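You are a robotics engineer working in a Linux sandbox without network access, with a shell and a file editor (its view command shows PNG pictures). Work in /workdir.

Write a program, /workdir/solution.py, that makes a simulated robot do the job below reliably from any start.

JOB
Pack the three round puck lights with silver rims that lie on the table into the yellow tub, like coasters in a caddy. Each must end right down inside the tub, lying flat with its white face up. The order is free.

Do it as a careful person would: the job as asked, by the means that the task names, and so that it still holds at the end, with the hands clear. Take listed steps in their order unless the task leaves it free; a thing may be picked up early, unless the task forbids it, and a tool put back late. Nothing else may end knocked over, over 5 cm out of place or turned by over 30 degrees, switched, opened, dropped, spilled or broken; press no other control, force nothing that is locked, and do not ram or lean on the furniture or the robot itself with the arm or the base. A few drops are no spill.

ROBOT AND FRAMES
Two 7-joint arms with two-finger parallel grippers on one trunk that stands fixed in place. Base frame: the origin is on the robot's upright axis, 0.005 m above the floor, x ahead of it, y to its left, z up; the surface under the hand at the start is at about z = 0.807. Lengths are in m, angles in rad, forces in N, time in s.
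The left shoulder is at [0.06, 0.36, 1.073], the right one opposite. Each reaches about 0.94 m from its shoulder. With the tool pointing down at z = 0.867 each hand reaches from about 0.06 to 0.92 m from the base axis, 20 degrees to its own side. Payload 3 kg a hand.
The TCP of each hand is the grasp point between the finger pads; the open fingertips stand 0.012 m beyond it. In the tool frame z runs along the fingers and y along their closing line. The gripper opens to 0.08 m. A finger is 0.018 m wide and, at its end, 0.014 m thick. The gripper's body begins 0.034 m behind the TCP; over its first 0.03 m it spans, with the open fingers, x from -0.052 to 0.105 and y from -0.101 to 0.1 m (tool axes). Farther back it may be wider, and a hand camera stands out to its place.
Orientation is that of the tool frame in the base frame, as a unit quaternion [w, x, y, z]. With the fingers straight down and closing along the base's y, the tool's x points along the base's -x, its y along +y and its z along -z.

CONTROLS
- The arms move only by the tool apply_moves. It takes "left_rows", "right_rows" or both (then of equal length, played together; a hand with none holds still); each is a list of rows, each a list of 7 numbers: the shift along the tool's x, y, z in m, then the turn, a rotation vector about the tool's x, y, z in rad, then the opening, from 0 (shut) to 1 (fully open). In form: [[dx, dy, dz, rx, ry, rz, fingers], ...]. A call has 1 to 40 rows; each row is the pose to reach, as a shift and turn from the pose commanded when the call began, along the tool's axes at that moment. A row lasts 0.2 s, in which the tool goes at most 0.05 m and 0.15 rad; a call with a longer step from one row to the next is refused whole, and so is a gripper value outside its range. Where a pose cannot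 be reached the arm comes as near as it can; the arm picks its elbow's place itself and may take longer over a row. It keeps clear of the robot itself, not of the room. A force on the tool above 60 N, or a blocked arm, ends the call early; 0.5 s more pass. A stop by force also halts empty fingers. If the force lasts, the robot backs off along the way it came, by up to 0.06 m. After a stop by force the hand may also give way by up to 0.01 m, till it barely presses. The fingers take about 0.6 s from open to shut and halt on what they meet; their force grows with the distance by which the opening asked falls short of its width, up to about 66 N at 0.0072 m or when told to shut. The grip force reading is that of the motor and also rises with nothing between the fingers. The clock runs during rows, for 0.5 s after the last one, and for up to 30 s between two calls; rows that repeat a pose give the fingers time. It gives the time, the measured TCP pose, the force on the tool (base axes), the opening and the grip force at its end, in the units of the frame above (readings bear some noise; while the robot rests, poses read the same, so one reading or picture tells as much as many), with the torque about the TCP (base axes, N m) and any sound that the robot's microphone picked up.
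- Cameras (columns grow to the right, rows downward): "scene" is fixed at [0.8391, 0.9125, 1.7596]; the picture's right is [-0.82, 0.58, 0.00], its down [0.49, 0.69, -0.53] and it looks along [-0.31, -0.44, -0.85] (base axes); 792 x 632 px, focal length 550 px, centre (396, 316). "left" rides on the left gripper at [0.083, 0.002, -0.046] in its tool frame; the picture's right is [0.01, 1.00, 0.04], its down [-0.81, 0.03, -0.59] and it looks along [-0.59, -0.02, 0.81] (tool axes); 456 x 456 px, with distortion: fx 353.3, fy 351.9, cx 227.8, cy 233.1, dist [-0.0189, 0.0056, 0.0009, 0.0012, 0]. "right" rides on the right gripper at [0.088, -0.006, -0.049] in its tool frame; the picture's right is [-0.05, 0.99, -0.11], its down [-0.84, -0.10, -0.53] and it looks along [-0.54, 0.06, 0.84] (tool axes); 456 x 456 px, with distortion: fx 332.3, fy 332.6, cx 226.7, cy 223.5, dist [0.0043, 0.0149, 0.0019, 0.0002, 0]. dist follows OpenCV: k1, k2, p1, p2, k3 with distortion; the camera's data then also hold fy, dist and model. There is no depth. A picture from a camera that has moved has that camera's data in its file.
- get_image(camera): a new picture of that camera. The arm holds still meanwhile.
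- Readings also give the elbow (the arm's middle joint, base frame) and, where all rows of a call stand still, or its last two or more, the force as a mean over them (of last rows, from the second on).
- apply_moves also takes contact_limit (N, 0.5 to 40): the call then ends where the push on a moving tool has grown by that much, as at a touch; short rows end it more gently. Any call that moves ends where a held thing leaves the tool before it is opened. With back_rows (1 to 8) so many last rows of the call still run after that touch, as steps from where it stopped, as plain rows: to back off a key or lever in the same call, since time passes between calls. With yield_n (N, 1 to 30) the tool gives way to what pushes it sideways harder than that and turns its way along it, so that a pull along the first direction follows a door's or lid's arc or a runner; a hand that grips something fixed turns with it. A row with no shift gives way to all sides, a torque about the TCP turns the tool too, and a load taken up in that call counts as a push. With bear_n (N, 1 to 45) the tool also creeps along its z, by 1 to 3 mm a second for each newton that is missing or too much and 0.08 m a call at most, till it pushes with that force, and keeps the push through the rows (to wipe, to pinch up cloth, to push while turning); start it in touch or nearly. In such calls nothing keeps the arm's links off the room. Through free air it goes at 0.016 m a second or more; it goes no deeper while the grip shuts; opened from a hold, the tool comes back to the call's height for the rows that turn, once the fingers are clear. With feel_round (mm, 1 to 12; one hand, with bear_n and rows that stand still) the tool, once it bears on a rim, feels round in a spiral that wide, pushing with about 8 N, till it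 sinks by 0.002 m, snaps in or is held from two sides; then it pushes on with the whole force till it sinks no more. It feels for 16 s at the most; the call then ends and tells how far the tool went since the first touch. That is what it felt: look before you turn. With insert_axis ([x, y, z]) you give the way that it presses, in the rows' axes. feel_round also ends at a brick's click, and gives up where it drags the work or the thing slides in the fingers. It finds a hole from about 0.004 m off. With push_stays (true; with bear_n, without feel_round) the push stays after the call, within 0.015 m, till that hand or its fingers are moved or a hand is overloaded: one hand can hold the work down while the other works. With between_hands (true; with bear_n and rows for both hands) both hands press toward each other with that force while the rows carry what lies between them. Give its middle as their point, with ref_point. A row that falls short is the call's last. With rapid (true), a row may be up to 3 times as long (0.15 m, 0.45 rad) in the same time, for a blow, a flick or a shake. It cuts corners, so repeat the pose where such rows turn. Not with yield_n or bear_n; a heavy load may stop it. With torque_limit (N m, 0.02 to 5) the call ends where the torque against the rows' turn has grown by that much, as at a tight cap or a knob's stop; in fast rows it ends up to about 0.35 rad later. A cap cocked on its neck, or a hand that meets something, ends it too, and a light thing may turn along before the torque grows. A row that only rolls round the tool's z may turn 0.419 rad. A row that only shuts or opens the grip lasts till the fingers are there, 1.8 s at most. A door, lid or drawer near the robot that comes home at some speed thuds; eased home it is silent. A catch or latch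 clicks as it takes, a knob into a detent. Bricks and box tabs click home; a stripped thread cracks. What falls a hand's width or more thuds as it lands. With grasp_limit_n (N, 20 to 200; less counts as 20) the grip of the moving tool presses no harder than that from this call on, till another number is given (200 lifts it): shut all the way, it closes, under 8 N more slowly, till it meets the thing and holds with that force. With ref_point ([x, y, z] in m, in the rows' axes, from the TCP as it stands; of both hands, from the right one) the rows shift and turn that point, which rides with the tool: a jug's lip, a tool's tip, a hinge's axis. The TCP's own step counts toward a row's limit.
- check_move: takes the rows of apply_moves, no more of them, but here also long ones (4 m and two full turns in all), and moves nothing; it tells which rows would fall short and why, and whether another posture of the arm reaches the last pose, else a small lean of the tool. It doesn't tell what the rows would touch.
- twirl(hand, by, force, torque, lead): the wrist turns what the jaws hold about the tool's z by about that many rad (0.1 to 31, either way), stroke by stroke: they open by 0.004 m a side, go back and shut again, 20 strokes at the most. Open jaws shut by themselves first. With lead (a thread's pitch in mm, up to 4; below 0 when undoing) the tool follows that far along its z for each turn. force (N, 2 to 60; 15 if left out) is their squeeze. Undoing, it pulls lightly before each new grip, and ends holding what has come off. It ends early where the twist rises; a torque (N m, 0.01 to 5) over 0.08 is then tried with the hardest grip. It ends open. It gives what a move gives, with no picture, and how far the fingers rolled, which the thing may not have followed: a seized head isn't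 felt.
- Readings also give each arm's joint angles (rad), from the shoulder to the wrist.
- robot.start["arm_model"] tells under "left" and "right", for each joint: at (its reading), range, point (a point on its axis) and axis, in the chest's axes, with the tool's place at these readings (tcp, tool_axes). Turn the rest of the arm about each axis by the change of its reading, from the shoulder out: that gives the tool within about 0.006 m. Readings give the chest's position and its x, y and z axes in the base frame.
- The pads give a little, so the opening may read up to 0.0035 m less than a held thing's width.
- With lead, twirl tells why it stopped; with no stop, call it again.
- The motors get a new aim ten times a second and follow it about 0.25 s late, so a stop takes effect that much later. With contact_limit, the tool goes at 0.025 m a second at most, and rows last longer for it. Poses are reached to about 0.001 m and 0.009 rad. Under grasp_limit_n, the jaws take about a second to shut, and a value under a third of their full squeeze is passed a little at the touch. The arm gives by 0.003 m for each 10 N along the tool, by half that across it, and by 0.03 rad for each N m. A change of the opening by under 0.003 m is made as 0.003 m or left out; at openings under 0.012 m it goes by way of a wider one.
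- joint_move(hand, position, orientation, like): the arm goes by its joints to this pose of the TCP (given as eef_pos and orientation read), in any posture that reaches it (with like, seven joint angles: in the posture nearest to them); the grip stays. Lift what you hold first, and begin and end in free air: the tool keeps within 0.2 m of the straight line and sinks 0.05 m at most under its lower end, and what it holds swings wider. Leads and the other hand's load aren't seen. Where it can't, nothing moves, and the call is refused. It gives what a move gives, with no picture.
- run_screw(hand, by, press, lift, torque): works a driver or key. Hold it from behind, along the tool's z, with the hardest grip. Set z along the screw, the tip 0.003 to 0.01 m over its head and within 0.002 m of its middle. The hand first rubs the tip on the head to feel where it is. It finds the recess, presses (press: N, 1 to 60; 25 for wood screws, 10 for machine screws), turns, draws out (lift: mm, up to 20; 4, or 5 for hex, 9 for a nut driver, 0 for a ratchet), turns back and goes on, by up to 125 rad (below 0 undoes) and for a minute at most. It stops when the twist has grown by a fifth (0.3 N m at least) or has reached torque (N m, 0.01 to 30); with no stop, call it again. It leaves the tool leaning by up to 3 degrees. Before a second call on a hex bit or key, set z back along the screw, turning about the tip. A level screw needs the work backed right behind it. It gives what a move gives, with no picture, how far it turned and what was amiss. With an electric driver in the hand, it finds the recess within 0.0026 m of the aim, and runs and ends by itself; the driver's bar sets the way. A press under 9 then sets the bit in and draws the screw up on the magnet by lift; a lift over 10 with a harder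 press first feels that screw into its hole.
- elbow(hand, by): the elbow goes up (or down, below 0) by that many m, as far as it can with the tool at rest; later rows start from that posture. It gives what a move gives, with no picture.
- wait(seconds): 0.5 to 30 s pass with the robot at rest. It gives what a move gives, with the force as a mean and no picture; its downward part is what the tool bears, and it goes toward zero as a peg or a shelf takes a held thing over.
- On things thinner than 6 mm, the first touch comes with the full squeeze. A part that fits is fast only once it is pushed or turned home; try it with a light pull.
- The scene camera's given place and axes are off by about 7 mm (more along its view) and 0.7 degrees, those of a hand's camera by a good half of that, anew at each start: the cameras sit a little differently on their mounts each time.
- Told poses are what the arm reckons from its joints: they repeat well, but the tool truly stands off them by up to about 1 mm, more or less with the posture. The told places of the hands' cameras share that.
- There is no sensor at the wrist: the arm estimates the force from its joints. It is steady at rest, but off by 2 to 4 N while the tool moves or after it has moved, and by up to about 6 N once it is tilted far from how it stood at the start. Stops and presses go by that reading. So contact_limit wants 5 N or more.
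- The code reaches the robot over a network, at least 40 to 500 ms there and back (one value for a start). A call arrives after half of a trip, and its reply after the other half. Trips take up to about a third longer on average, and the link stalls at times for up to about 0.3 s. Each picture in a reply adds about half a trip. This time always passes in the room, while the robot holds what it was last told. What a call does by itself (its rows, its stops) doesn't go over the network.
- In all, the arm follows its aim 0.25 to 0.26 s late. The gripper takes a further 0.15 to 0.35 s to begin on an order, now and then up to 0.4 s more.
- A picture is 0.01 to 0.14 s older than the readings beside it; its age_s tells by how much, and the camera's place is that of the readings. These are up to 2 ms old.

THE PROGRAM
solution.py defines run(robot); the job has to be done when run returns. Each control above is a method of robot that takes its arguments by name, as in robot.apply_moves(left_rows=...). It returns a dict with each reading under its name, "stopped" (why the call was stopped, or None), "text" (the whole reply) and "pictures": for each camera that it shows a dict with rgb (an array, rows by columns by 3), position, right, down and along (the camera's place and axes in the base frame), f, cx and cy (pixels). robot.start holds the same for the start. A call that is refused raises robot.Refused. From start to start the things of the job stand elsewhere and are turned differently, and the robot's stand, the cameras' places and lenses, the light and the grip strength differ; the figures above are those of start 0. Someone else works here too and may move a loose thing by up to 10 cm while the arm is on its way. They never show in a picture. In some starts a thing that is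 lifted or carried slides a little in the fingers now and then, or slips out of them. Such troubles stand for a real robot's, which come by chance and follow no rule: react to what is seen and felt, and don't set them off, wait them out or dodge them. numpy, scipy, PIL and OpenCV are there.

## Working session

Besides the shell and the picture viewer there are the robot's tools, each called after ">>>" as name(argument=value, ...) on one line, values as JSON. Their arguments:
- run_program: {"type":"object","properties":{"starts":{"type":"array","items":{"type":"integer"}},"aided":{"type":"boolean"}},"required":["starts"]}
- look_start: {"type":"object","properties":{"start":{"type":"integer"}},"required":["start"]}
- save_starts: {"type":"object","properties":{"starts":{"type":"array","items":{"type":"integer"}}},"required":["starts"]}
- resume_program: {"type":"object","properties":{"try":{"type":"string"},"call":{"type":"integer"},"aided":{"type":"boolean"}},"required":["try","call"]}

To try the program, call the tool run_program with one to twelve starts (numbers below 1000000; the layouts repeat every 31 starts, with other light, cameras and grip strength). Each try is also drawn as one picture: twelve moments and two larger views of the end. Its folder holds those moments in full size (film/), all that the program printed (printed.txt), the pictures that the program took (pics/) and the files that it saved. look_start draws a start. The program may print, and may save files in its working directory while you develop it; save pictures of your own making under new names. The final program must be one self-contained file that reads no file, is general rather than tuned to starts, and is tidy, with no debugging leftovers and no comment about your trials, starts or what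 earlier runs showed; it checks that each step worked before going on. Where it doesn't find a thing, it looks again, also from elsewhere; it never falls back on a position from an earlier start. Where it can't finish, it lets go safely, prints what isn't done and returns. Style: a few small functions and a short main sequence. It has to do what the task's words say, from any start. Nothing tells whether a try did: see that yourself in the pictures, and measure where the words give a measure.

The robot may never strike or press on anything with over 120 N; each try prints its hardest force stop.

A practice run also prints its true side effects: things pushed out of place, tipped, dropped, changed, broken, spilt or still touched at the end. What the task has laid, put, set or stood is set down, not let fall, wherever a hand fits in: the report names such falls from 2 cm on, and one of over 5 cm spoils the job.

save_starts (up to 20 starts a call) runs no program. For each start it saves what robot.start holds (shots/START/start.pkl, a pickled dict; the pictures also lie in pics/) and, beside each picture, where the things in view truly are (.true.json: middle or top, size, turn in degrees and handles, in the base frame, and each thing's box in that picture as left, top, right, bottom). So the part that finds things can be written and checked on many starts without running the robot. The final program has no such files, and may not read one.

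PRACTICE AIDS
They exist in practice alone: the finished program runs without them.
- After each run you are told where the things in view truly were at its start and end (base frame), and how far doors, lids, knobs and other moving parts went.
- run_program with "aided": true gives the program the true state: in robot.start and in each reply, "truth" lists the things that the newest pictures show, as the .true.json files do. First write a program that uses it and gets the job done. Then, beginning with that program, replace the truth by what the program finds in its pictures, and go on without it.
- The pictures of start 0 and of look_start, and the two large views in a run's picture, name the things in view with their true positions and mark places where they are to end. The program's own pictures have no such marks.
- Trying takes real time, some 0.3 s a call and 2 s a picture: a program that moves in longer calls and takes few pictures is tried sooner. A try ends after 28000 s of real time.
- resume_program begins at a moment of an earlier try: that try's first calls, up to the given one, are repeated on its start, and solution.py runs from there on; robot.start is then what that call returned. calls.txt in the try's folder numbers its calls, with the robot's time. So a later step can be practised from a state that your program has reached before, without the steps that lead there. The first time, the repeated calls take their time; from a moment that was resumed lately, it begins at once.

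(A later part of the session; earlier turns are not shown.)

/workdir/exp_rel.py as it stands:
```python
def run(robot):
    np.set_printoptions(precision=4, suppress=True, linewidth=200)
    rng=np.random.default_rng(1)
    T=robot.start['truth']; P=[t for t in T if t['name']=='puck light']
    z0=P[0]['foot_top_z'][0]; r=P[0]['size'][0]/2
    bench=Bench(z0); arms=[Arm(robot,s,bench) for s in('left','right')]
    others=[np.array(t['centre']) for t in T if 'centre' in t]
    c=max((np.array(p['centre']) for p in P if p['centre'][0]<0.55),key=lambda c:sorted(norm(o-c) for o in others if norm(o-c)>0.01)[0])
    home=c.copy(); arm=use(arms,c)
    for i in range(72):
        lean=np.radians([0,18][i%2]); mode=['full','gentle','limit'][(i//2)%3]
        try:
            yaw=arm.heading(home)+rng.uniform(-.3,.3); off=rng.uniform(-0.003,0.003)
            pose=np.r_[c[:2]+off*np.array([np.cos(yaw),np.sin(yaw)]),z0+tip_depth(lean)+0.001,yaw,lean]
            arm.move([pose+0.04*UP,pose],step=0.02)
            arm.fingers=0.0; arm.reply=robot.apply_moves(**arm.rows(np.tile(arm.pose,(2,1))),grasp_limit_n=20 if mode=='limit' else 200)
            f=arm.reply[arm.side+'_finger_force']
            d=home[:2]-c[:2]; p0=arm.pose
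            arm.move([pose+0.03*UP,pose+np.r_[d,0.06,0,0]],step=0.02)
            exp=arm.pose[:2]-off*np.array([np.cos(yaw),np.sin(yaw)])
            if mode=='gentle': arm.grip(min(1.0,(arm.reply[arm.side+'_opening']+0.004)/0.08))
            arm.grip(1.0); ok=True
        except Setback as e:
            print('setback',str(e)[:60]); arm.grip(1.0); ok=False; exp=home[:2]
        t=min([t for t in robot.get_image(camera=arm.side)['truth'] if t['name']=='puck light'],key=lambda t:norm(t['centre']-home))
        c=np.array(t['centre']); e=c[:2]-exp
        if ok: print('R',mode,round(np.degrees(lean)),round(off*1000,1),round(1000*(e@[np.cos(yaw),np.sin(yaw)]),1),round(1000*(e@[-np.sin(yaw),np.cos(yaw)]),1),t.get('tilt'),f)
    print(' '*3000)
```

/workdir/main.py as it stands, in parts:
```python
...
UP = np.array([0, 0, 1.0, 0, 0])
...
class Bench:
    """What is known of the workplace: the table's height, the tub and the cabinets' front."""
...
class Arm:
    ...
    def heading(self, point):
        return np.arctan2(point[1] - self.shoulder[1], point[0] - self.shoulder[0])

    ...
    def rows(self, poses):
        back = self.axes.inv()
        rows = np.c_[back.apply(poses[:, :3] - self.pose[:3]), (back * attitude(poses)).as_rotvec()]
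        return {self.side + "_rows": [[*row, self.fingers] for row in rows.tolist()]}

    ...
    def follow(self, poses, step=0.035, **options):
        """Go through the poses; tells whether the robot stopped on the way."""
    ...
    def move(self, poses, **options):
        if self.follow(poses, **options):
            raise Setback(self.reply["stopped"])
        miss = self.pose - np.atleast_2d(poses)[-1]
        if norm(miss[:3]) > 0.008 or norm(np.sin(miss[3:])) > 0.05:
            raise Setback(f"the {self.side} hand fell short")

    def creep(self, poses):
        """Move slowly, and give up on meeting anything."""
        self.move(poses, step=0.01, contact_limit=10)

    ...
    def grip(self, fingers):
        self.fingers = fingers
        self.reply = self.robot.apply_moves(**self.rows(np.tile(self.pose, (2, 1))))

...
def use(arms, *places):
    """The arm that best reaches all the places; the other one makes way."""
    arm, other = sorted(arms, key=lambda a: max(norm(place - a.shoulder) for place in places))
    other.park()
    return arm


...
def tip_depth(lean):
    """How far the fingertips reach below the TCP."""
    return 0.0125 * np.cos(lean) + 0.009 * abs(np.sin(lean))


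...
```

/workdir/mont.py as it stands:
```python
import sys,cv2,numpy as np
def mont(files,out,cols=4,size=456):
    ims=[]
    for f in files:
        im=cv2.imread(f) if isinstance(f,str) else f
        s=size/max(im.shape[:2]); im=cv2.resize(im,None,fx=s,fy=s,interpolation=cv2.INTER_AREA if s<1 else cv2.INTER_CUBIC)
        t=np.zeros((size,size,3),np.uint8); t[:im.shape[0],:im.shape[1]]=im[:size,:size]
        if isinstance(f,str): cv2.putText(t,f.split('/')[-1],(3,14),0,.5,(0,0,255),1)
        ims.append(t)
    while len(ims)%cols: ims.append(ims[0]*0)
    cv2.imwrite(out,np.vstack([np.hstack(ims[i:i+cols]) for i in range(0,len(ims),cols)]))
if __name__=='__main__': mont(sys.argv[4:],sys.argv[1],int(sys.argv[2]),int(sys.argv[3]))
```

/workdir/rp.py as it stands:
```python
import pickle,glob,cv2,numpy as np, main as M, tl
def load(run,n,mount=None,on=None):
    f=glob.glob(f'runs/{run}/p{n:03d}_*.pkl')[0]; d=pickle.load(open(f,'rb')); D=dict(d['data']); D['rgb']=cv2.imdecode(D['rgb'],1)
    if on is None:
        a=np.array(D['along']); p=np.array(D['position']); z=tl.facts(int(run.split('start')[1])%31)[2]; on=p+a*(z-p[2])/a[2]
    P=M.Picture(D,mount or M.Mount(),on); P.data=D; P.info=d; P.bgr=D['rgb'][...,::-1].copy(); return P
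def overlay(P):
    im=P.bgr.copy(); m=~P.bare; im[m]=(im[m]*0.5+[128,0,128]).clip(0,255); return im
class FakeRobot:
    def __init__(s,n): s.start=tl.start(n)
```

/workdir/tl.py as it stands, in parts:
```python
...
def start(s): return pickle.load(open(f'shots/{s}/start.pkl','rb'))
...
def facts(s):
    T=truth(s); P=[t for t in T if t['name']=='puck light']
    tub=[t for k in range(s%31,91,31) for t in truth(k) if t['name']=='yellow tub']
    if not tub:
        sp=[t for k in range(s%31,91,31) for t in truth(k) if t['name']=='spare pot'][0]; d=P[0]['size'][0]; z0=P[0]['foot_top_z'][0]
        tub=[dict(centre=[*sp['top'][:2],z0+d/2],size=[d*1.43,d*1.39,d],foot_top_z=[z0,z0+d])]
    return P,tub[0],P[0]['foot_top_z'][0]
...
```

```bash
cd /workdir && python3 - <<'E'
import collections,numpy as np
for s in (23,0,19):
    L=open(f'runs/011_start{s}/printed.txt').read().split('\n')
    D=collections.defaultdict(list)
    for l in L:
        if l.startswith('R '):
            w=l.split(); D[(w[1],w[2])].append([float(x) if x!='None' else -1 for x in w[3:]])
    print(s,collections.Counter(l[24:70] for l in L if l.startswith('setback')))
    for k in sorted(D):
        a=np.array(D[k]); print(k,'F',a[:,4].mean().round(),'along',a[:,1].round().astype(int),'across',a[:,2].round().astype(int),'tilt',set(a[:,3].tolist()))
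E
```

```text
23 Counter({' (right hand): the held thing left the tool;': 10, 'ell short': 1, ' (right hand): the force on the tool passed ': 1})
('full', '0') F 35.0 along [ 0  1 -2 -1  1  0  0  0  0  0] across [ 1 -6  3  1  1 -6  6 -5 -4  3] tilt {0.0, 1.0, 2.0, 5.0}
('full', '18') F 35.0 along [ 0 -1  0  0  2  4  0] across [-3  8  3  1  5  2 -3] tilt {0.0}
('gentle', '0') F 35.0 along [ 0  0  3  0  0 -8  1  0 -3 -1  0] across [-2  1  1 -6  2  1  1  0 12 -1 -1] tilt {0.0, 1.0}
('gentle', '18') F 35.0 along [-4  0  1 -2  0  1  1 -8  0 -1] across [-4 -4  0 -2  3  2  3  0  0 -3] tilt {0.0}
('limit', '0') F 16.0 along [ 7  0  1  0  0 -2  1  1  0  1  4] across [ 2  5 -6  6  5  0 -5 -1  1  0 -3] tilt {0.0, 1.0, 2.0}
('limit', '18') F 17.0 along [ 0  0  8 -1  2 -3  5  0 -6 -3  1] across [ 4  5 -4 -4  0  3  6 -5  1  6 -5] tilt {0.0}
0 Counter()
('full', '0') F 65.0 along [-75   1   0   3   3   0   0  -5   4  -4   0   0] across [-53   0  -3   4   1  -4  -2   3  -6   2   1  -2] tilt {0.0}
('full', '18') F 66.0 along [ 2  5  6  0  5  2 -2 -1  6 -3 -1 -1] across [-7 -4  1  6  2  0  1  7 -2  8 -1 -1] tilt {0.0}
('gentle', '0') F 66.0 along [-1 -3  1 -1 -7  8  0  1  3  1  9  1] across [  6 -14   0   0  -3  -1   1   1  -7   0   1   1] tilt {0.0}
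('gentle', '18') F 66.0 along [ 0 -7 -3 -4 -1 -1 -1  1  6  1  4  8] across [ 0 -4 -1 -1 -1  0  3 -5 -1  0  4  1] tilt {0.0}
('limit', '0') F 10.0 along [ 3 -1 -2 -5  2  0  1  0  1  0 -4  0] across [ -7   0   6  -1  -1 -10  -1   0  -9  -2  -2   0] tilt {0.0}
('limit', '18') F 14.0 along [ 0 -2  4 -2  4 -3 -6  5  3  0 -3  4] across [ 0  7  0  6  3 -4 -1 -2 -8  0  8 -5] tilt {0.0}
19 Counter()
('full', '0') F 26.0 along [-4  0  0  2  5  7 -2  0  0  1  5  0] across [ 3  4  4 -5  2  1  6  4 -4  3 -5 -5] tilt {0.0}
('full', '18') F 26.0 along [-1  5 -1 -1 -1  1 -6  0 -4  5  0  0] across [-1 -2  3 -6  3 -5  1  5 -5 -5  2  2] tilt {0.0}
('gentle', '0') F 26.0 along [ 3  1  0  0  0  1 -2  0  0  3 -1 -1] across [ 3 -5  6  1  1  4 -3 -2  5 -3 14  1] tilt {0.0}
('gentle', '18') F 26.0 along [ 1  0  0 -1 -8  0  1 -1 -6  5 -6  0] across [ 0  0 -3  4 -2 -2  6  4  1 -4  2  2] tilt {0.0}
('limit', '0') F 18.0 along [ 0 -1  0 -6  8 -1 -1  0  0 -5  2  6] across [ 0  1  4  0 -3 -4  0 -5  5  0 -6  4] tilt {0.0}
('limit', '18') F 18.0 along [ 0  0  3  6  5 -3 -2 -2  1 -3  5  1] across [ 3 -1  4 -2 -1 -4  2 -3 -1  2  1 -3] tilt {0.0}
```

```bash
cd /workdir && python3 -c "
import tl; print(tl.facts(0)[0][0])" && python3 - <<'E'
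s=open('/workdir/exp_rel.py').read()
s=s.replace("range(72)","range(96)")
s=s.replace("lean=np.radians([0,18][i%2]); mode=['full','gentle','limit'][(i//2)%3]","lean=0; up=[0.001,0.007][i%2]; H=[0.004,0.015,0.035,0.06][(i//2)%4]; mode='%.3f_%.3f'%(up,H)")
s=s.replace("tip_depth(lean)+0.001","tip_depth(lean)+up").replace("[pose+0.03*UP,pose+np.r_[d,0.06,0,0]]","[pose+H*0.8*UP,pose+np.r_[d,H,0,0]]")
s=s.replace("off=rng.uniform(-0.003,0.003)","off=0.")
s=s.replace("        t=min(","        robot.wait(seconds=1); t=min(")
open('/workdir/exp_rel2.py','w').write(s)
E
cat main.py exp_rel2.py > solution.py; python3 -c "import solution"
cat > relstat.py <<'E'
import collections,numpy as np,sys,glob
D=collections.defaultdict(list)
for f in glob.glob(f'runs/{sys.argv[1]}_start*/printed.txt'):
    L=open(f).read().split('\n')
    for l in L[1:]:
        if l.startswith('R '):
            w=l.split(); D[(w[1],w[2])].append([float(x) if x!='None' else -1 for x in w[3:]])
    print(f,collections.Counter(l[:70] for l in L if l.startswith('setback')))
np.set_printoptions(linewidth=250)
for k in sorted(D):
    a=np.array(D[k]); print(k,len(a),'rms along %.1f across %.1f'%tuple(np.sqrt((a[:,1:3]**2).mean(0))),np.sort(np.hypot(a[:,1],a[:,2]).round().astype(int)),'tilt',set(a[:,3].tolist()))
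E
```

```text
{'name': 'puck light', 'centre': [0.666, 0.175, 0.813], 'size': [0.069, 0.069, 0.013], 'yaw': 43.0, 'tilt': 0, 'foot_top_z': [0.807, 0.82], 'box': [249, 263, 274, 280]}
```

>>> run_program(starts=[19,4], aided=true)

```text
start 19: the program ran to its end; ended at 784 s after 574 calls; force stops 1, the hardest at 60 N; side effects: none; picture: runs/012_start19/film.png
truly, at the start (base frame, m): puck light middle [0.349, 0.016, 0.956], turned 101.0 degrees; spare pot top [0.41, 0.409, 0.954], turned 14.0 degrees; puck light middle [0.279, 0.66, 0.956], turned -111.0 degrees; puck light middle [0.492, 0.863, 0.956], turned -114.0 degrees; foam packing block middle [0.553, -0.013, 0.971]; label printer power button middle [0.75, -0.015, 1.039], slid to -0.0 (shut 0.0, open 0.002); bar pull middle [0.55, 0.212, 0.969], turned -102.0 degrees; bar pull middle [0.439, 0.225, 0.969], turned -98.0 degrees; yellow tub middle [0.41, 0.409, 0.987], turned 14.0 degrees; puck lights drawer middle [0.797, 0.273, 1.236], slid to 0.0291 (shut 0.0, open 0.155); cabinet knob middle [0.448, 0.641, 0.964], turned -33.0 degrees; label printer middle [0.843, 0.024, 1.019], turned -89.0 degrees; switches drawer middle [0.826, 0.273, 1.151], slid to 0.0 (shut 0.0, open 0.155); cabinet knob middle [0.525, 0.548, 0.964], turned -81.0 degrees; cabinet knob middle [0.566, 0.532, 0.964], turned -71.0 degrees; blue parts cabinet ninth drawer middle [0.826, 0.273, 1.066], slid to 0.0 (shut 0.0, open 0.155)
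truly, at the end (base frame, m): puck light middle [0.349, 0.016, 0.956], turned 101.0 degrees; puck light middle [0.279, 0.66, 0.956], turned -111.0 degrees; puck light middle [0.493, 0.859, 0.956], turned -132.0 degrees; cabinet knob middle [0.492, 0.705, 0.964], turned -47.0 degrees; eighth concealed hinge arm middle [0.487, 1.028, 0.959], turned to -0.0 degrees (shut 0.0, open 95.0); concealed hinge middle [0.49, 1.08, 0.957], turned -93.0 degrees; cabinet knob middle [0.548, 0.65, 0.964], turned -95.0 degrees; cabinet knob middle [0.448, 0.641, 0.964], turned -33.0 degrees; seventh concealed hinge arm middle [0.484, 1.152, 0.959], turned to -0.0 degrees (shut 0.0, open 95.0); eleventh concealed hinge arm middle [0.412, 1.151, 0.959], turned to -0.0 degrees (shut 0.0, open 95.0); cabinet knob middle [0.525, 0.548, 0.964], turned -81.0 degrees; red parts cabinet twentieth drawer middle [0.808, 0.916, 0.982], slid to 0.0253 (shut 0.0, open 0.13); cabinet knob middle [0.566, 0.532, 0.964], turned -71.0 degrees; concealed hinge middle [0.488, 1.204, 0.957], turned -95.0 degrees; concealed hinge middle [0.407, 1.203, 0.957], turned -84.0 degrees; short pulls drawer middle [0.818, 0.702, 1.236], slid to 0.0 (shut 0.0, open 0.155)
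truly, parts that move: label printer power button slides from 0 (shut) to 2 (open) mm: -0 at the start, -0 to -0 on the way, -0 at the end; puck lights drawer slides from 0 (shut) to 155 (open) mm: 29.1 at the start, 29.1 to 29.1 on the way, 29.1 at the end; switches drawer slides from 0 (shut) to 155 (open) mm: 0 at the start, 0 to 0 on the way, 0 at the end; blue parts cabinet ninth drawer slides from 0 (shut) to 155 (open) mm: 0 at the start, 0 to 0 on the way, 0 at the end; twelfth concealed hinge arm turns from 0 (shut) to 95 (open) degrees: -0 at the start, -0 to -0 on the way, -0 at the end; eighth concealed hinge arm turns from 0 (shut) to 95 (open) degrees: -0 at the start, -0 to -0 on the way, -0 at the end; sixteenth concealed hinge arm turns from 0 (shut) to 95 (open) degrees: -0 at the start, -0 to -0 on the way, -0 at the end; hinge plates drawer slides from 0 (shut) to 155 (open) mm: 0 at the start, 0 to 0 on the way, 0 at the end

start 4: the program ran to its end; ended at 799 s after 565 calls; force stops 5, the hardest at 112 N; side effects: none; picture: runs/012_start4/film.png
truly, at the start (base frame, m): puck light middle [0.581, -0.868, 0.829], turned 146.0 degrees; spare pot top [0.464, -0.607, 0.826], turned -152.0 degrees; puck light middle [0.446, -0.475, 0.829], turned 95.0 degrees; puck light middle [0.664, -0.185, 0.829], turned -68.0 degrees; concealed hinge middle [0.51, -0.066, 0.829], turned -97.0 degrees; sixteenth concealed hinge arm middle [0.504, -0.118, 0.831], turned to -0.0 degrees (shut 0.0, open 95.0); fifteenth concealed hinge arm middle [0.515, -0.01, 0.831], turned to -0.0 degrees (shut 0.0, open 95.0); concealed hinge middle [0.512, 0.041, 0.829], turned -86.0 degrees; concealed hinge middle [0.581, -0.067, 0.829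], turned -92.0 degrees; twelfth concealed hinge arm middle [0.579, -0.119, 0.831], turned to -0.0 degrees (shut 0.0, open 95.0); yellow tub middle [0.464, -0.607, 0.858], turned -152.0 degrees; eleventh concealed hinge arm middle [0.585, -0.011, 0.831], turned to -0.0 degrees (shut 0.0, open 95.0); fourteenth concealed hinge arm middle [0.509, 0.098, 0.831], turned to -0.0 degrees (shut 0.0, open 95.0); concealed hinge middle [0.582, 0.041, 0.829], turned -86.0 degrees; cabinet knob middle [0.521, -0.53, 0.834], turned -136.0 degrees; tenth concealed hinge arm middle [0.578, 0.097, 0.831], turned to -0.0 degrees (shut 0.0, open 95.0)
truly, at the end (base frame, m): puck light middle [0.581, -0.868, 0.829], turned 146.0 degrees; spare pot top [0.478, -0.629, 0.826], turned -153.0 degrees; puck light middle [0.445, -0.474, 0.829], turned 102.0 degrees; puck light middle [0.664, -0.185, 0.829], turned -68.0 degrees; cabinet knob middle [0.529, -0.434, 0.834], turned -125.0 degrees; cabinet knob middle [0.521, -0.53, 0.834], turned -136.0 degrees; cabinet knob middle [0.572, -0.413, 0.834], turned -106.0 degrees; yellow tub middle [0.478, -0.629, 0.858], turned -153.0 degrees; cabinet knob middle [0.626, -0.464, 0.834], turned -117.0 degrees; cabinet knob middle [0.622, -0.327, 0.834], turned -138.0 degrees; bar pull middle [0.628, -0.719, 0.827], turned -55.0 degrees; bar pull middle [0.545, -0.782, 0.827], turned -128.0 degrees; sixteenth concealed hinge arm middle [0.504, -0.118, 0.831], turned to -0.0 degrees (shut 0.0, open 95.0); thirteenth concealed hinge arm middle [0.511, 0.206, 0.831], turned to -0.0 degrees (shut 0.0, open 95.0); twelfth concealed hinge arm middle [0.579, -0.119, 0.831], turned to -0.0 degrees (shut 0.0, open 95.0); concealed hinge middle [0.585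, 0.256, 0.829], turned -90.0 degrees
truly, parts that move: sixteenth concealed hinge arm turns from 0 (shut) to 95 (open) degrees: -0 at the start, -0 to -0 on the way, -0 at the end; fifteenth concealed hinge arm turns from 0 (shut) to 95 (open) degrees: -0 at the start, -0 to -0 on the way, -0 at the end; twelfth concealed hinge arm turns from 0 (shut) to 95 (open) degrees: -0 at the start, -0 to -0 on the way, -0 at the end; eleventh concealed hinge arm turns from 0 (shut) to 95 (open) degrees: -0 at the start, -0 to -0 on the way, -0 at the end; fourteenth concealed hinge arm turns from 0 (shut) to 95 (open) degrees: -0 at the start, -0 to -0 on the way, -0 at the end; tenth concealed hinge arm turns from 0 (shut) to 95 (open) degrees: -0 at the start, -0 to -0 on the way, -0 at the end; thirteenth concealed hinge arm turns from 0 (shut) to 95 (open) degrees: -0 at the start, -0 to -0 on the way, -0 at the end; ninth concealed hinge arm turns from 0 (shut) to 95 (open) degrees: -0 at the start, -0 to -0 on the way, -0 at the end
```

```bash
cd /workdir && python3 relstat.py 012
```

```text
runs/012_start19/printed.txt Counter({'setback the left hand fell short': 2, 'setback stopped in row 6 (left hand): the force on the tool passed i': 1})
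runs/012_start4/printed.txt Counter({'setback stopped in row 4 (right hand): the force on the tool passed ': 2, 'setback stopped in row 16 (right hand): the force on the tool passed': 1, 'setback the right hand fell short': 1, 'setback stopped in row 6 (right hand): the force on the tool passed ': 1, 'setback stopped in row 5 (right hand): the force on the tool passed ': 1})
('0.001_0.004', '0') 20 rms along 1.1 across 2.9 [0 0 0 0 1 1 1 1 1 1 1 1 2 2 4 5 5 5 6 6] tilt {0.0, 1.0, 3.0}
('0.001_0.015', '0') 21 rms along 2.0 across 2.9 [0 0 1 1 1 1 1 1 2 2 2 2 2 3 3 5 5 6 7 7 7] tilt {0.0, 1.0, 2.0}
('0.001_0.035', '0') 24 rms along 2.9 across 3.2 [0 1 2 2 2 2 2 3 3 3 3 3 3 3 4 5 6 6 6 6 6 6 7 8] tilt {0.0, 1.0, 2.0}
('0.001_0.060', '0') 24 rms along 2.3 across 4.7 [1 1 1 1 2 2 4 4 5 5 5 5 6 6 6 6 6 6 6 7 7 7 7 7] tilt {0.0, 1.0, 3.0}
('0.007_0.004', '0') 23 rms along 2.4 across 5.8 [ 0  0  0  0  0  1  1  1  1  1  1  1  1  1  1  5  6  6  6  6  6  7 25] tilt {0.0, 1.0, 2.0, 3.0}
('0.007_0.015', '0') 23 rms along 1.4 across 3.2 [0 0 0 0 0 1 1 1 1 1 1 1 1 2 3 4 4 5 5 6 7 7 7] tilt {0.0, 1.0, 2.0}
('0.007_0.035', '0') 24 rms along 2.7 across 3.9 [1 2 2 3 3 3 3 3 3 3 4 4 4 5 5 5 6 6 6 6 6 7 7 8] tilt {0.0, 1.0, 2.0, 3.0}
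('0.007_0.060', '0') 24 rms along 2.2 across 4.3 [0 1 1 1 3 3 3 4 4 4 4 4 4 4 5 5 6 6 6 7 7 7 7 8] tilt {0.0, 1.0, 2.0}
```

```bash
cd /workdir && for s in 19 4; do grep -n . runs/012_start$s/printed.txt | awk '$7>0 || /setback/' | cut -c1-60 | tr '\n' ';'; echo; done; ls runs/012_start4/pics | head -8; ls runs/012_start4/pics | wc -l
```

```text
1:setback the left hand fell short;3:setback stopped in row 6 (left hand): the force on the too;4:setback the left hand fell short;
1:setback stopped in row 16 (right hand): the force on the t;2:setback the right hand fell short;3:setback stopped in row 6 (right hand): the force on the to;16:R 0.007_0.060 0 0.0 0.4 -4.1 2 27.9;33:R 0.001_0.004 0 0.0 -0.3 5.0 3 28.1;34:R 0.007_0.004 0 0.0 -0.4 5.8 3 27.9;35:R 0.001_0.015 0 0.0 0.3 5.4 2 28.2;36:R 0.007_0.015 0 0.0 0.1 4.7 2 27.9;37:R 0.001_0.035 0 0.0 -0.4 5.5 2 27.7;38:R 0.007_0.035 0 0.0 -1.3 5.8 1 27.5;39:R 0.001_0.060 0 0.0 -0.8 6.1 1 28.0;40:R 0.007_0.060 0 0.0 -1.6 5.5 1 27.4;41:R 0.001_0.004 0 0.0 -1.5 5.6 1 27.1;42:R 0.007_0.004 0 0.0 -2.5 5.2 1 27.9;46:R 0.007_0.035 0 0.0 -0.2 -4.3 1 28.0;47:R 0.001_0.060 0 0.0 1.9 -3.8 1 27.6;48:R 0.007_0.060 0 0.0 2.4 -4.0 2 28.2;49:R 0.001_0.004 0 0.0 3.1 -4.2 1 27.9;50:R 0.007_0.004 0 0.0 3.0 -3.7 1 27.6;51:R 0.001_0.015 0 0.0 4.5 -3.8 1 28.1;52:R 0.007_0.015 0 0.0 5.7 -4.0 1 27.4;62:R 0.007_0.035 0 0.0 -1.0 6.4 3 28.0;63:R 0.001_0.060 0 0.0 -0.7 6.2 3 27.7;64:R 0.007_0.060 0 0.0 -0.5 6.8 2 28.6;65:setback stopped in row 4 (right hand): the force on the t;66:R 0.007_0.004 0 0.0 -1.1 6.6 2 28.6;67:R 0.001_0.015 0 0.0 -0.3 6.7 2 28.1;68:R 0.007_0.015 0 0.0 -0.4 6.9 1 27.8;69:R 0.001_0.035 0 0.0 -0.7 5.9 2 28.0;70:R 0.007_0.035 0 0.0 -0.4 7.2 2 28.2;71:R 0.001_0.060 0 0.0 -0.7 5.8 1 27.9;72:R 0.007_0.060 0 0.0 -0.9 7.2 1 28.2;73:R 0.001_0.004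 0 0.0 -0.6 5.4 1 28.1;74:R 0.007_0.004 0 0.0 -0.8 6.4 1 28.0;75:R 0.001_0.015 0 0.0 0.2 6.5 1 28.0;76:R 0.007_0.015 0 0.0 -1.4 6.6 1 27.9;77:R 0.001_0.035 0 0.0 -0.3 6.7 1 28.2;78:R 0.007_0.035 0 0.0 -0.2 6.3 1 27.8;79:R 0.001_0.060 0 0.0 -0.8 6.5 1 27.9;80:R 0.007_0.060 0 0.0 -0.4 7.0 1 28.1;81:setback stopped in row 4 (right hand): the force on the t;82:R 0.007_0.004 0 0.0 0.0 6.5 1 27.5;83:setback stopped in row 5 (right hand): the force on the t;84:R 0.007_0.015 0 0.0 -0.1 6.3 1 28.4;85:R 0.001_0.035 0 0.0 -0.5 6.4 1 28.1;86:R 0.007_0.035 0 0.0 -1.4 6.5 1 27.4;87:R 0.001_0.060 0 0.0 -1.1 7.0 1 27.7;88:R 0.007_0.060 0 0.0 -0.8 6.0 1 28.0;89:R 0.001_0.004 0 0.0 -0.1 6.1 1 27.8;90:R 0.007_0.004 0 0.0 -0.1 6.2 1 28.0;
000_left.json
000_left.png
000_right.json
000_right.png
000_scene.json
000_scene.png
006_right.json
006_right.png
198
```

```bash
cd /workdir && sed -n 31,45p runs/012_start4/printed.txt; F=$(ls runs/012_start4/pics/*_right.png | sed -n '33,40p'); python3 mont.py v/a.png 4 456 $F
```

```text
R 0.001_0.060 0 0.0 -0.1 1.2 0 27.8
R 0.007_0.060 0 0.0 1.4 0.3 0 27.9
R 0.001_0.004 0 0.0 -0.3 5.0 3 28.1
R 0.007_0.004 0 0.0 -0.4 5.8 3 27.9
R 0.001_0.015 0 0.0 0.3 5.4 2 28.2
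R 0.007_0.015 0 0.0 0.1 4.7 2 27.9
R 0.001_0.035 0 0.0 -0.4 5.5 2 27.7
R 0.007_0.035 0 0.0 -1.3 5.8 1 27.5
R 0.001_0.060 0 0.0 -0.8 6.1 1 28.0
R 0.007_0.060 0 0.0 -1.6 5.5 1 27.4
R 0.001_0.004 0 0.0 -1.5 5.6 1 27.1
R 0.007_0.004 0 0.0 -2.5 5.2 1 27.9
R 0.001_0.015 0 0.0 -1.8 0.2 0 28.2
R 0.007_0.015 0 0.0 -0.1 0.9 0 27.9
R 0.001_0.035 0 0.0 -2.7 0.5 0 28.0
```

View /workdir/v/a.png

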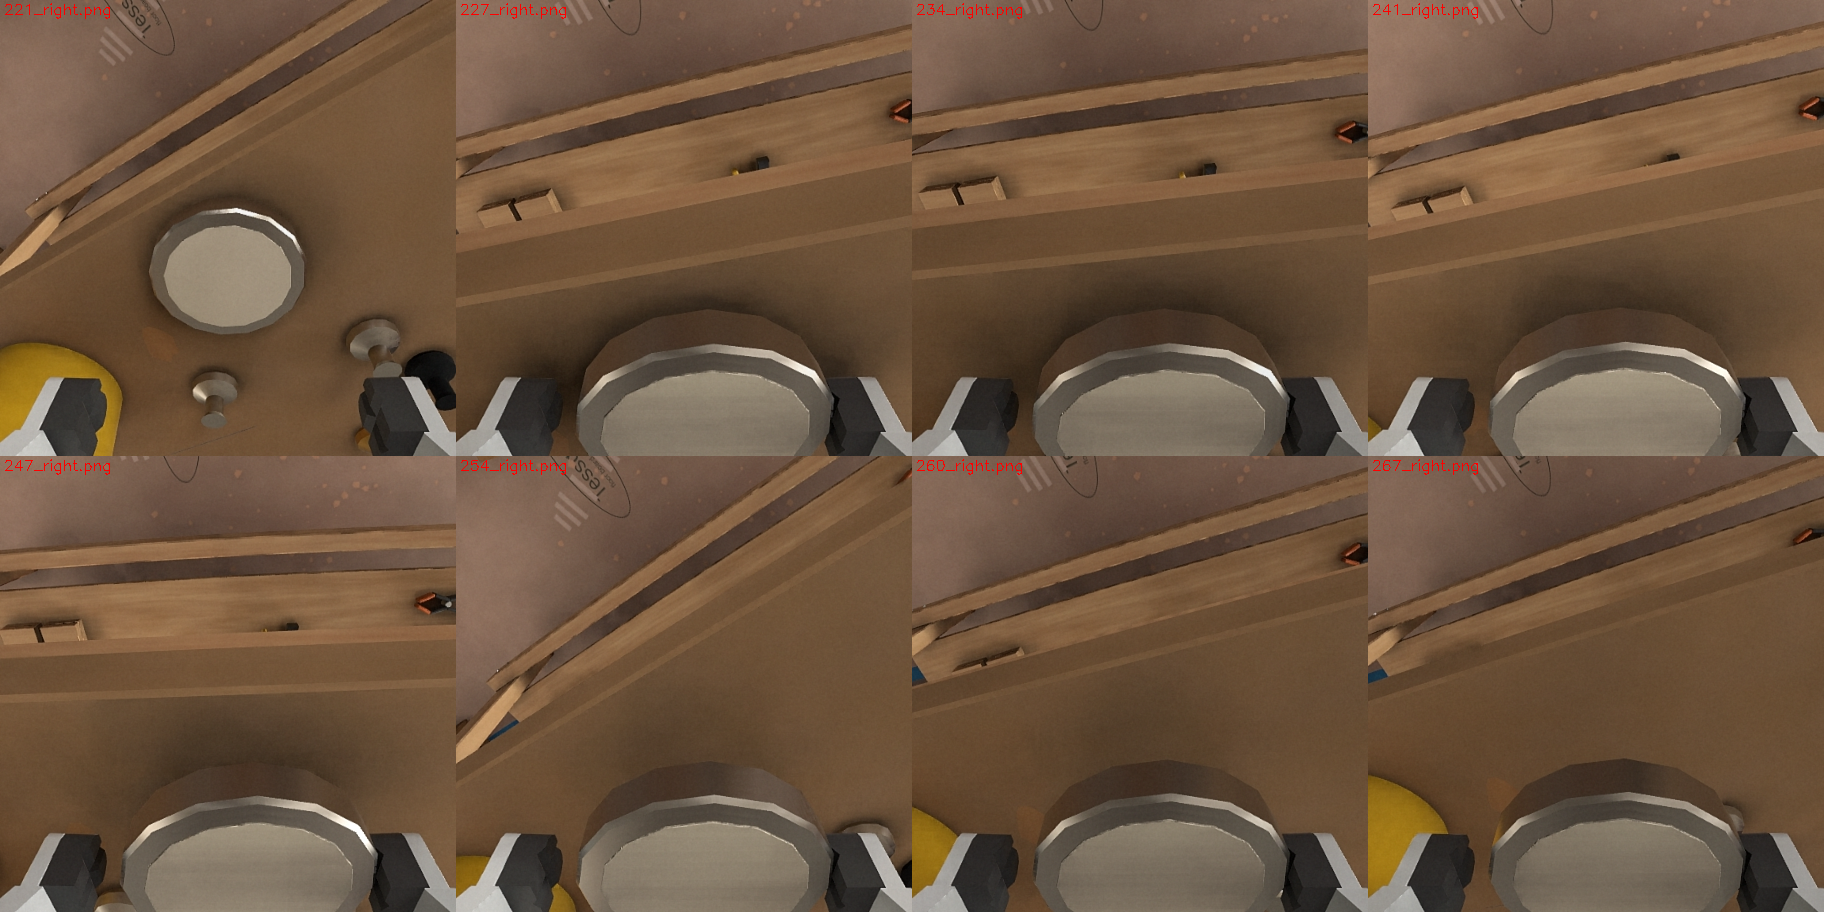

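```bash
cd /workdir && cat > exp_rel3.py <<'E'

def run(robot):
    import json
    rng=np.random.default_rng(int(robot.start['left_eef_pos'][0]*1e4))
    T=robot.start['truth']; P=[t for t in T if t['name']=='puck light']
    z0=P[0]['foot_top_z'][0]; r=P[0]['size'][0]/2
    bench=Bench(z0); arms=[Arm(robot,s,bench) for s in('left','right')]
    others=[np.array(t['centre']) for t in T if 'centre' in t]
    c=max((np.array(p['centre']) for p in P if p['centre'][0]<0.55),key=lambda c:sorted(norm(o-c) for o in others if norm(o-c)>0.01)[0])
    arm=use(arms,c)
    def puck(rep): return min([t for t in rep['truth'] if t['name']=='puck light'],key=lambda t:norm(t['centre']-c))
    arm.move(np.r_[c[:2],z0+0.06,arm.heading(c),0]); robot.wait(seconds=1)
    t=puck(robot.get_image(camera=arm.side)); c=np.array(t['centre']); home=c.copy()
    for i in range(150):
        lean=np.radians(rng.choice([-10,0,0,10,18])); up=rng.choice([0.001,0.004,0.007]); lim=int(rng.choice([20,200])); off=rng.uniform(-0.005,0.005)
        yaw=arm.heading(home)+rng.uniform(-.5,.5); rec=dict(lean=round(np.degrees(lean)),up=up,lim=lim,off=off,yaw=np.degrees(yaw),pyaw0=t['yaw'])
        try:
            pose=np.r_[c[:2]+off*np.array([np.cos(yaw),np.sin(yaw)]),z0+tip_depth(lean)+up,yaw,lean]
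            arm.move([arm.pose+0.015*UP,pose+0.02*UP],step=0.01); arm.creep(pose)
            arm.fingers=0.0; arm.reply=robot.apply_moves(**arm.rows(np.tile(arm.pose,(2,1))),grasp_limit_n=lim)
            d=np.clip(home[:2]-c[:2],-.005,.005)
            arm.move([pose+0.008*UP,pose+np.r_[d,0.008,0,0]],step=0.01)
            t1=puck(arm.reply); rec.update(F=arm.reply[arm.side+'_finger_force'],op=arm.reply[arm.side+'_opening'],pyaw=t1['yaw'],d=2*r)
            arm.grip(1.0); t2=puck(arm.reply); e=np.array(t2['centre'])-t1['centre']
            rec.update(al=e[:2]@[np.cos(yaw),np.sin(yaw)],ac=e[:2]@[-np.sin(yaw),np.cos(yaw)],dz=e[2],tilt=t2.get('tilt'))
            k=0
            while puck(arm.reply)['centre'][2]>c[2]+0.0015 and k<6:
                k+=1; s=1 if k%2 else -1
                arm.reply=robot.apply_moves(**{arm.side+'_rows':[[0,0,0,0,0,0.4*s,1]]*2+[[0,0,0,0,0,0,1]]*2},rapid=True) if k<3 else robot.apply_moves(**{arm.side+'_rows':[[0,0,-0.08,0,0,0,1]]*2+[[0,0,0,0,0,0,1]]*2},rapid=True)
            rec['k']=k
            if puck(arm.reply)['centre'][2]>c[2]+0.0015:
                q=pose.copy(); q[4]=lean+(0.4 if lean<0.1 else -0.4); q[2]=z0+tip_depth(q[4])+0.001
                arm.move([q+0.02*UP]); arm.follow(q,step=0.004,contact_limit=15); arm.move(q+0.02*UP,step=0.01)
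                rec['k']=7 if puck(arm.reply)['centre'][2]<c[2]+0.0015 else 9
            print('J',json.dumps(rec,default=float))
        except Setback as e:
            print('setback',str(e)[:60]); arm.grip(1.0)
        t=puck(arm.reply); c[:2]=t['centre'][:2]
    print(' '*3000)
E
cat main.py exp_rel3.py > solution.py; python3 -c "import solution"
python3 - <<'E'
import cv2; from mont import mont
a=cv2.imread('/workdir/runs/012_start4/pics/221_right.png'); import glob
from rp import *
b=load('008_start0',80).bgr; c=load('009_start23',102).bgr
mont([a[356:456,30:130],a[356:456,340:440],b[305:405,0:100],c[325:445,310:430]],'v/a.png',4,400)
E
```

```text
(no output)
```

View /workdir/v/a.png

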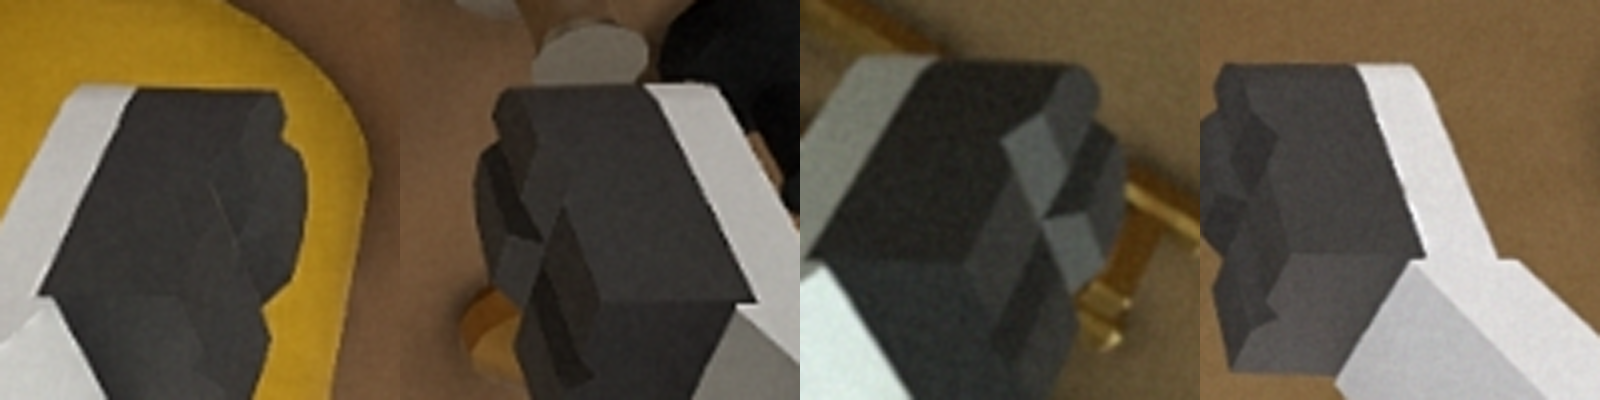

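>>> run_program(starts=[19,4,0], aided=true)

```text
start 19: the program ran to its end; ended at 1133 s after 754 calls; force stops 0; side effects: the hand isn't clear of puck; picture: runs/013_start19/film.png
truly, at the start (base frame, m): puck light middle [0.349, 0.016, 0.956], turned 101.0 degrees; spare pot top [0.41, 0.409, 0.954], turned 14.0 degrees; puck light middle [0.279, 0.66, 0.956], turned -111.0 degrees; puck light middle [0.492, 0.863, 0.956], turned -114.0 degrees; foam packing block middle [0.553, -0.013, 0.971]; label printer power button middle [0.75, -0.015, 1.039], slid to -0.0 (shut 0.0, open 0.002); bar pull middle [0.55, 0.212, 0.969], turned -102.0 degrees; bar pull middle [0.439, 0.225, 0.969], turned -98.0 degrees; yellow tub middle [0.41, 0.409, 0.987], turned 14.0 degrees; puck lights drawer middle [0.797, 0.273, 1.236], slid to 0.0291 (shut 0.0, open 0.155); cabinet knob middle [0.448, 0.641, 0.964], turned -33.0 degrees; label printer middle [0.843, 0.024, 1.019], turned -89.0 degrees; switches drawer middle [0.826, 0.273, 1.151], slid to 0.0 (shut 0.0, open 0.155); cabinet knob middle [0.525, 0.548, 0.964], turned -81.0 degrees; cabinet knob middle [0.566, 0.532, 0.964], turned -71.0 degrees; blue parts cabinet ninth drawer middle [0.826, 0.273, 1.066], slid to 0.0 (shut 0.0, open 0.155)
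truly, at the end (base frame, m): puck light middle [0.349, 0.016, 0.956], turned 101.0 degrees; puck light middle [0.279, 0.66, 0.956], turned -111.0 degrees; puck light middle [0.492, 0.863, 0.956], turned -112.0 degrees; eighth concealed hinge arm middle [0.487, 1.028, 0.959], turned to -0.0 degrees (shut 0.0, open 95.0); cabinet knob middle [0.492, 0.705, 0.964], turned -47.0 degrees; concealed hinge middle [0.49, 1.08, 0.957], turned -93.0 degrees; cabinet knob middle [0.548, 0.65, 0.964], turned -95.0 degrees; cabinet knob middle [0.448, 0.641, 0.964], turned -33.0 degrees; seventh concealed hinge arm middle [0.484, 1.152, 0.959], turned to -0.0 degrees (shut 0.0, open 95.0); cabinet knob middle [0.525, 0.548, 0.964], turned -81.0 degrees; concealed hinge middle [0.488, 1.204, 0.957], turned -95.0 degrees; cabinet knob middle [0.566, 0.532, 0.964], turned -71.0 degrees; sixth concealed hinge arm middle [0.481, 1.276, 0.959], turned to -0.0 degrees (shut 0.0, open 95.0); tenth concealed hinge arm middle [0.401, 1.274, 0.959], turned to -0.0 degrees (shut 0.0, open 95.0); short pulls drawer middle [0.818, 0.702, 1.236], slid to 0.0 (shut 0.0, open 0.155)
truly, parts that move: label printer power button slides from 0 (shut) to 2 (open) mm: -0 at the start, -0 to -0 on the way, -0 at the end; puck lights drawer slides from 0 (shut) to 155 (open) mm: 29.1 at the start, 29.1 to 29.1 on the way, 29.1 at the end; switches drawer slides from 0 (shut) to 155 (open) mm: 0 at the start, 0 to 0 on the way, 0 at the end; blue parts cabinet ninth drawer slides from 0 (shut) to 155 (open) mm: 0 at the start, 0 to 0 on the way, 0 at the end; eighth concealed hinge arm turns from 0 (shut) to 95 (open) degrees: -0 at the start, -0 to -0 on the way, -0 at the end; twelfth concealed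 hinge arm turns from 0 (shut) to 95 (open) degrees: -0 at the start, -0 to -0 on the way, -0 at the end; sixteenth concealed hinge arm turns from 0 (shut) to 95 (open) degrees: -0 at the start, -0 to -0 on the way, -0 at the end; seventh concealed hinge arm turns from 0 (shut) to 95 (open) degrees: -0 at the start, -0 to -0 on the way, -0 at the end

start 4: the program ran to its end; ended at 1407 s after 864 calls; force stops 1, the hardest at 151 N; side effects: the hand isn't clear of puck; picture: runs/013_start4/film.png
truly, at the start (base frame, m): puck light middle [0.581, -0.868, 0.829], turned 146.0 degrees; spare pot top [0.464, -0.607, 0.826], turned -152.0 degrees; puck light middle [0.446, -0.475, 0.829], turned 95.0 degrees; puck light middle [0.664, -0.185, 0.829], turned -68.0 degrees; concealed hinge middle [0.51, -0.066, 0.829], turned -97.0 degrees; sixteenth concealed hinge arm middle [0.504, -0.118, 0.831], turned to -0.0 degrees (shut 0.0, open 95.0); fifteenth concealed hinge arm middle [0.515, -0.01, 0.831], turned to -0.0 degrees (shut 0.0, open 95.0); concealed hinge middle [0.512, 0.041, 0.829], turned -86.0 degrees; concealed hinge middle [0.581, -0.067, 0.829], turned -92.0 degrees; twelfth concealed hinge arm middle [0.579, -0.119, 0.831], turned to -0.0 degrees (shut 0.0, open 95.0); yellow tub middle [0.464, -0.607, 0.858], turned -152.0 degrees; eleventh concealed hinge arm middle [0.585, -0.011, 0.831], turned to -0.0 degrees (shut 0.0, open 95.0); fourteenth concealed hinge arm middle [0.509, 0.098, 0.831], turned to -0.0 degrees (shut 0.0, open 95.0); concealed hinge middle [0.582, 0.041, 0.829], turned -86.0 degrees; cabinet knob middle [0.521, -0.53, 0.834], turned -136.0 degrees; tenth concealed hinge arm middle [0.578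, 0.097, 0.831], turned to -0.0 degrees (shut 0.0, open 95.0)
truly, at the end (base frame, m): puck light middle [0.581, -0.868, 0.829], turned 146.0 degrees; puck light middle [0.446, -0.474, 0.829], turned 84.0 degrees; puck light middle [0.664, -0.185, 0.829], turned -68.0 degrees; cabinet knob middle [0.529, -0.434, 0.834], turned -125.0 degrees; cabinet knob middle [0.521, -0.53, 0.834], turned -136.0 degrees; cabinet knob middle [0.572, -0.413, 0.834], turned -106.0 degrees; yellow tub middle [0.481, -0.628, 0.858], turned -159.0 degrees; cabinet knob middle [0.626, -0.464, 0.834], turned -117.0 degrees; cabinet knob middle [0.622, -0.327, 0.834], turned -138.0 degrees; bar pull middle [0.628, -0.719, 0.827], turned -55.0 degrees; bar pull middle [0.545, -0.782, 0.827], turned -128.0 degrees; sixteenth concealed hinge arm middle [0.504, -0.118, 0.831], turned to -0.0 degrees (shut 0.0, open 95.0); thirteenth concealed hinge arm middle [0.511, 0.206, 0.831], turned to -0.0 degrees (shut 0.0, open 95.0); twelfth concealed hinge arm middle [0.579, -0.119, 0.831], turned to -0.0 degrees (shut 0.0, open 95.0); concealed hinge middle [0.585, 0.256, 0.829], turned -90.0 degrees; eighth concealed hinge arm middle [0.647, -0.119, 0.831], turned to -0.0 degrees (shut 0.0, open 95.0)
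truly, parts that move: sixteenth concealed hinge arm turns from 0 (shut) to 95 (open) degrees: -0 at the start, -0 to -0 on the way, -0 at the end; fifteenth concealed hinge arm turns from 0 (shut) to 95 (open) degrees: -0 at the start, -0 to -0 on the way, -0 at the end; twelfth concealed hinge arm turns from 0 (shut) to 95 (open) degrees: -0 at the start, -0 to -0 on the way, -0 at the end; eleventh concealed hinge arm turns from 0 (shut) to 95 (open) degrees: -0 at the start, -0 to -0 on the way, -0 at the end; fourteenth concealed hinge arm turns from 0 (shut) to 95 (open) degrees: -0 at the start, -0 to -0 on the way, -0 at the end; tenth concealed hinge arm turns from 0 (shut) to 95 (open) degrees: -0 at the start, -0 to -0 on the way, -0 at the end; thirteenth concealed hinge arm turns from 0 (shut) to 95 (open) degrees: -0 at the start, -0 to -0 on the way, -0 at the end; ninth concealed hinge arm turns from 0 (shut) to 95 (open) degrees: -0 at the start, -0 to -0 on the way, -0 at the end

start 0: the program ran to its end; ended at 1109 s after 754 calls; force stops 0; side effects: the hand isn't clear of puck; picture: runs/013_start0/film.png
truly, at the start (base frame, m): puck light middle [0.666, 0.175, 0.813], turned 43.0 degrees; spare pot top [0.392, 0.326, 0.811], turned 3.0 degrees; puck light middle [0.496, 0.743, 0.813], turned -57.0 degrees; puck light middle [0.613, 0.918, 0.813], turned -5.0 degrees; yellow tub middle [0.392, 0.326, 0.841], turned 3.0 degrees; foam packing block middle [0.585, 0.052, 0.825]; bar pull middle [0.717, 0.491, 1.039], turned -84.0 degrees; label printer power button middle [0.753, 0.063, 0.884], slid to -0.0 (shut 0.0, open 0.002); cabinet knob middle [0.607, 0.54, 0.819], turned -110.0 degrees; long pulls drawer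 middle [0.756, 0.495, 1.052], slid to 0.0253 (shut 0.0, open 0.132); bar pull middle [0.629, 0.334, 0.823], turned -85.0 degrees; corner blocks drawer middle [0.755, 0.494, 0.979], slid to 0.0258 (shut 0.0, open 0.132); cabinet knob middle [0.592, 0.633, 0.819], turned -31.0 degrees; bar pull middle [0.684, 0.339, 0.811], turned -86.0 degrees; switches drawer middle [0.773, 0.312, 0.979], slid to 0.0259 (shut 0.0, open 0.132); cabinet knob middle [0.668, 0.572, 0.819], turned -83.0 degrees
truly, at the end (base frame, m): puck light middle [0.666, 0.175, 0.813], turned 43.0 degrees; puck light middle [0.405, 0.769, 0.813], turned -29.0 degrees; puck light middle [0.613, 0.918, 0.813], turned -5.0 degrees; twelfth concealed hinge arm middle [0.393, 0.928, 0.815], turned to -0.0 degrees (shut 0.0, open 95.0); sixteenth concealed hinge arm middle [0.32, 0.922, 0.815], turned to -0.0 degrees (shut 0.0, open 95.0); eighth concealed hinge arm middle [0.46, 0.935, 0.815], turned to -0.0 degrees (shut 0.0, open 95.0); concealed hinge middle [0.39, 0.974, 0.813], turned -86.0 degrees; concealed hinge middle [0.321, 0.967, 0.813], turned -91.0 degrees; concealed hinge middle [0.459, 0.981, 0.813], turned -89.0 degrees; cabinet knob middle [0.592, 0.633, 0.819], turned -31.0 degrees; cabinet knob middle [0.635, 0.726, 0.819], turned -51.0 degrees; eleventh concealed hinge arm middle [0.387, 1.035, 0.815], turned to -0.0 degrees (shut 0.0, open 95.0); fifteenth concealed hinge arm middle [0.319, 1.028, 0.815], turned to -0.0 degrees (shut 0.0, open 95.0); seventh concealed hinge arm middle [0.448, 1.04, 0.815], turned to -0.0 degrees (shut 0.0, open 95.0); cabinet knob middle [0.607, 0.54, 0.819], turned -110.0 degrees; concealed hinge middle [0.379, 1.08, 0.813], turned -80.0 degrees
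truly, parts that move: label printer power button slides from 0 (shut) to 2 (open) mm: -0 at the start, -0 to -0 on the way, -0 at the end; long pulls drawer slides from 0 (shut) to 132 (open) mm: 25.3 at the start, 25.3 to 25.3 on the way, 25.3 at the end; corner blocks drawer slides from 0 (shut) to 132 (open) mm: 25.8 at the start, 25.8 to 25.8 on the way, 25.8 at the end; switches drawer slides from 0 (shut) to 132 (open) mm: 25.9 at the start, 25.9 to 25.9 on the way, 25.9 at the end; puck lights drawer slides from 0 (shut) to 132 (open) mm: 0 at the start, 0 to 0 on the way, 0 at the end; eighth concealed hinge arm turns from 0 (shut) to 95 (open) degrees: -0 at the start, -0 to -0 on the way, -0 at the end; twelfth concealed hinge arm turns from 0 (shut) to 95 (open) degrees: -0 at the start, -0 to -0 on the way, -0 at the end; boring bits drawer slides from 0 (shut) to 132 (open) mm: 25.7 at the start, 25.7 to 25.7 on the way, 25.7 at the end
```

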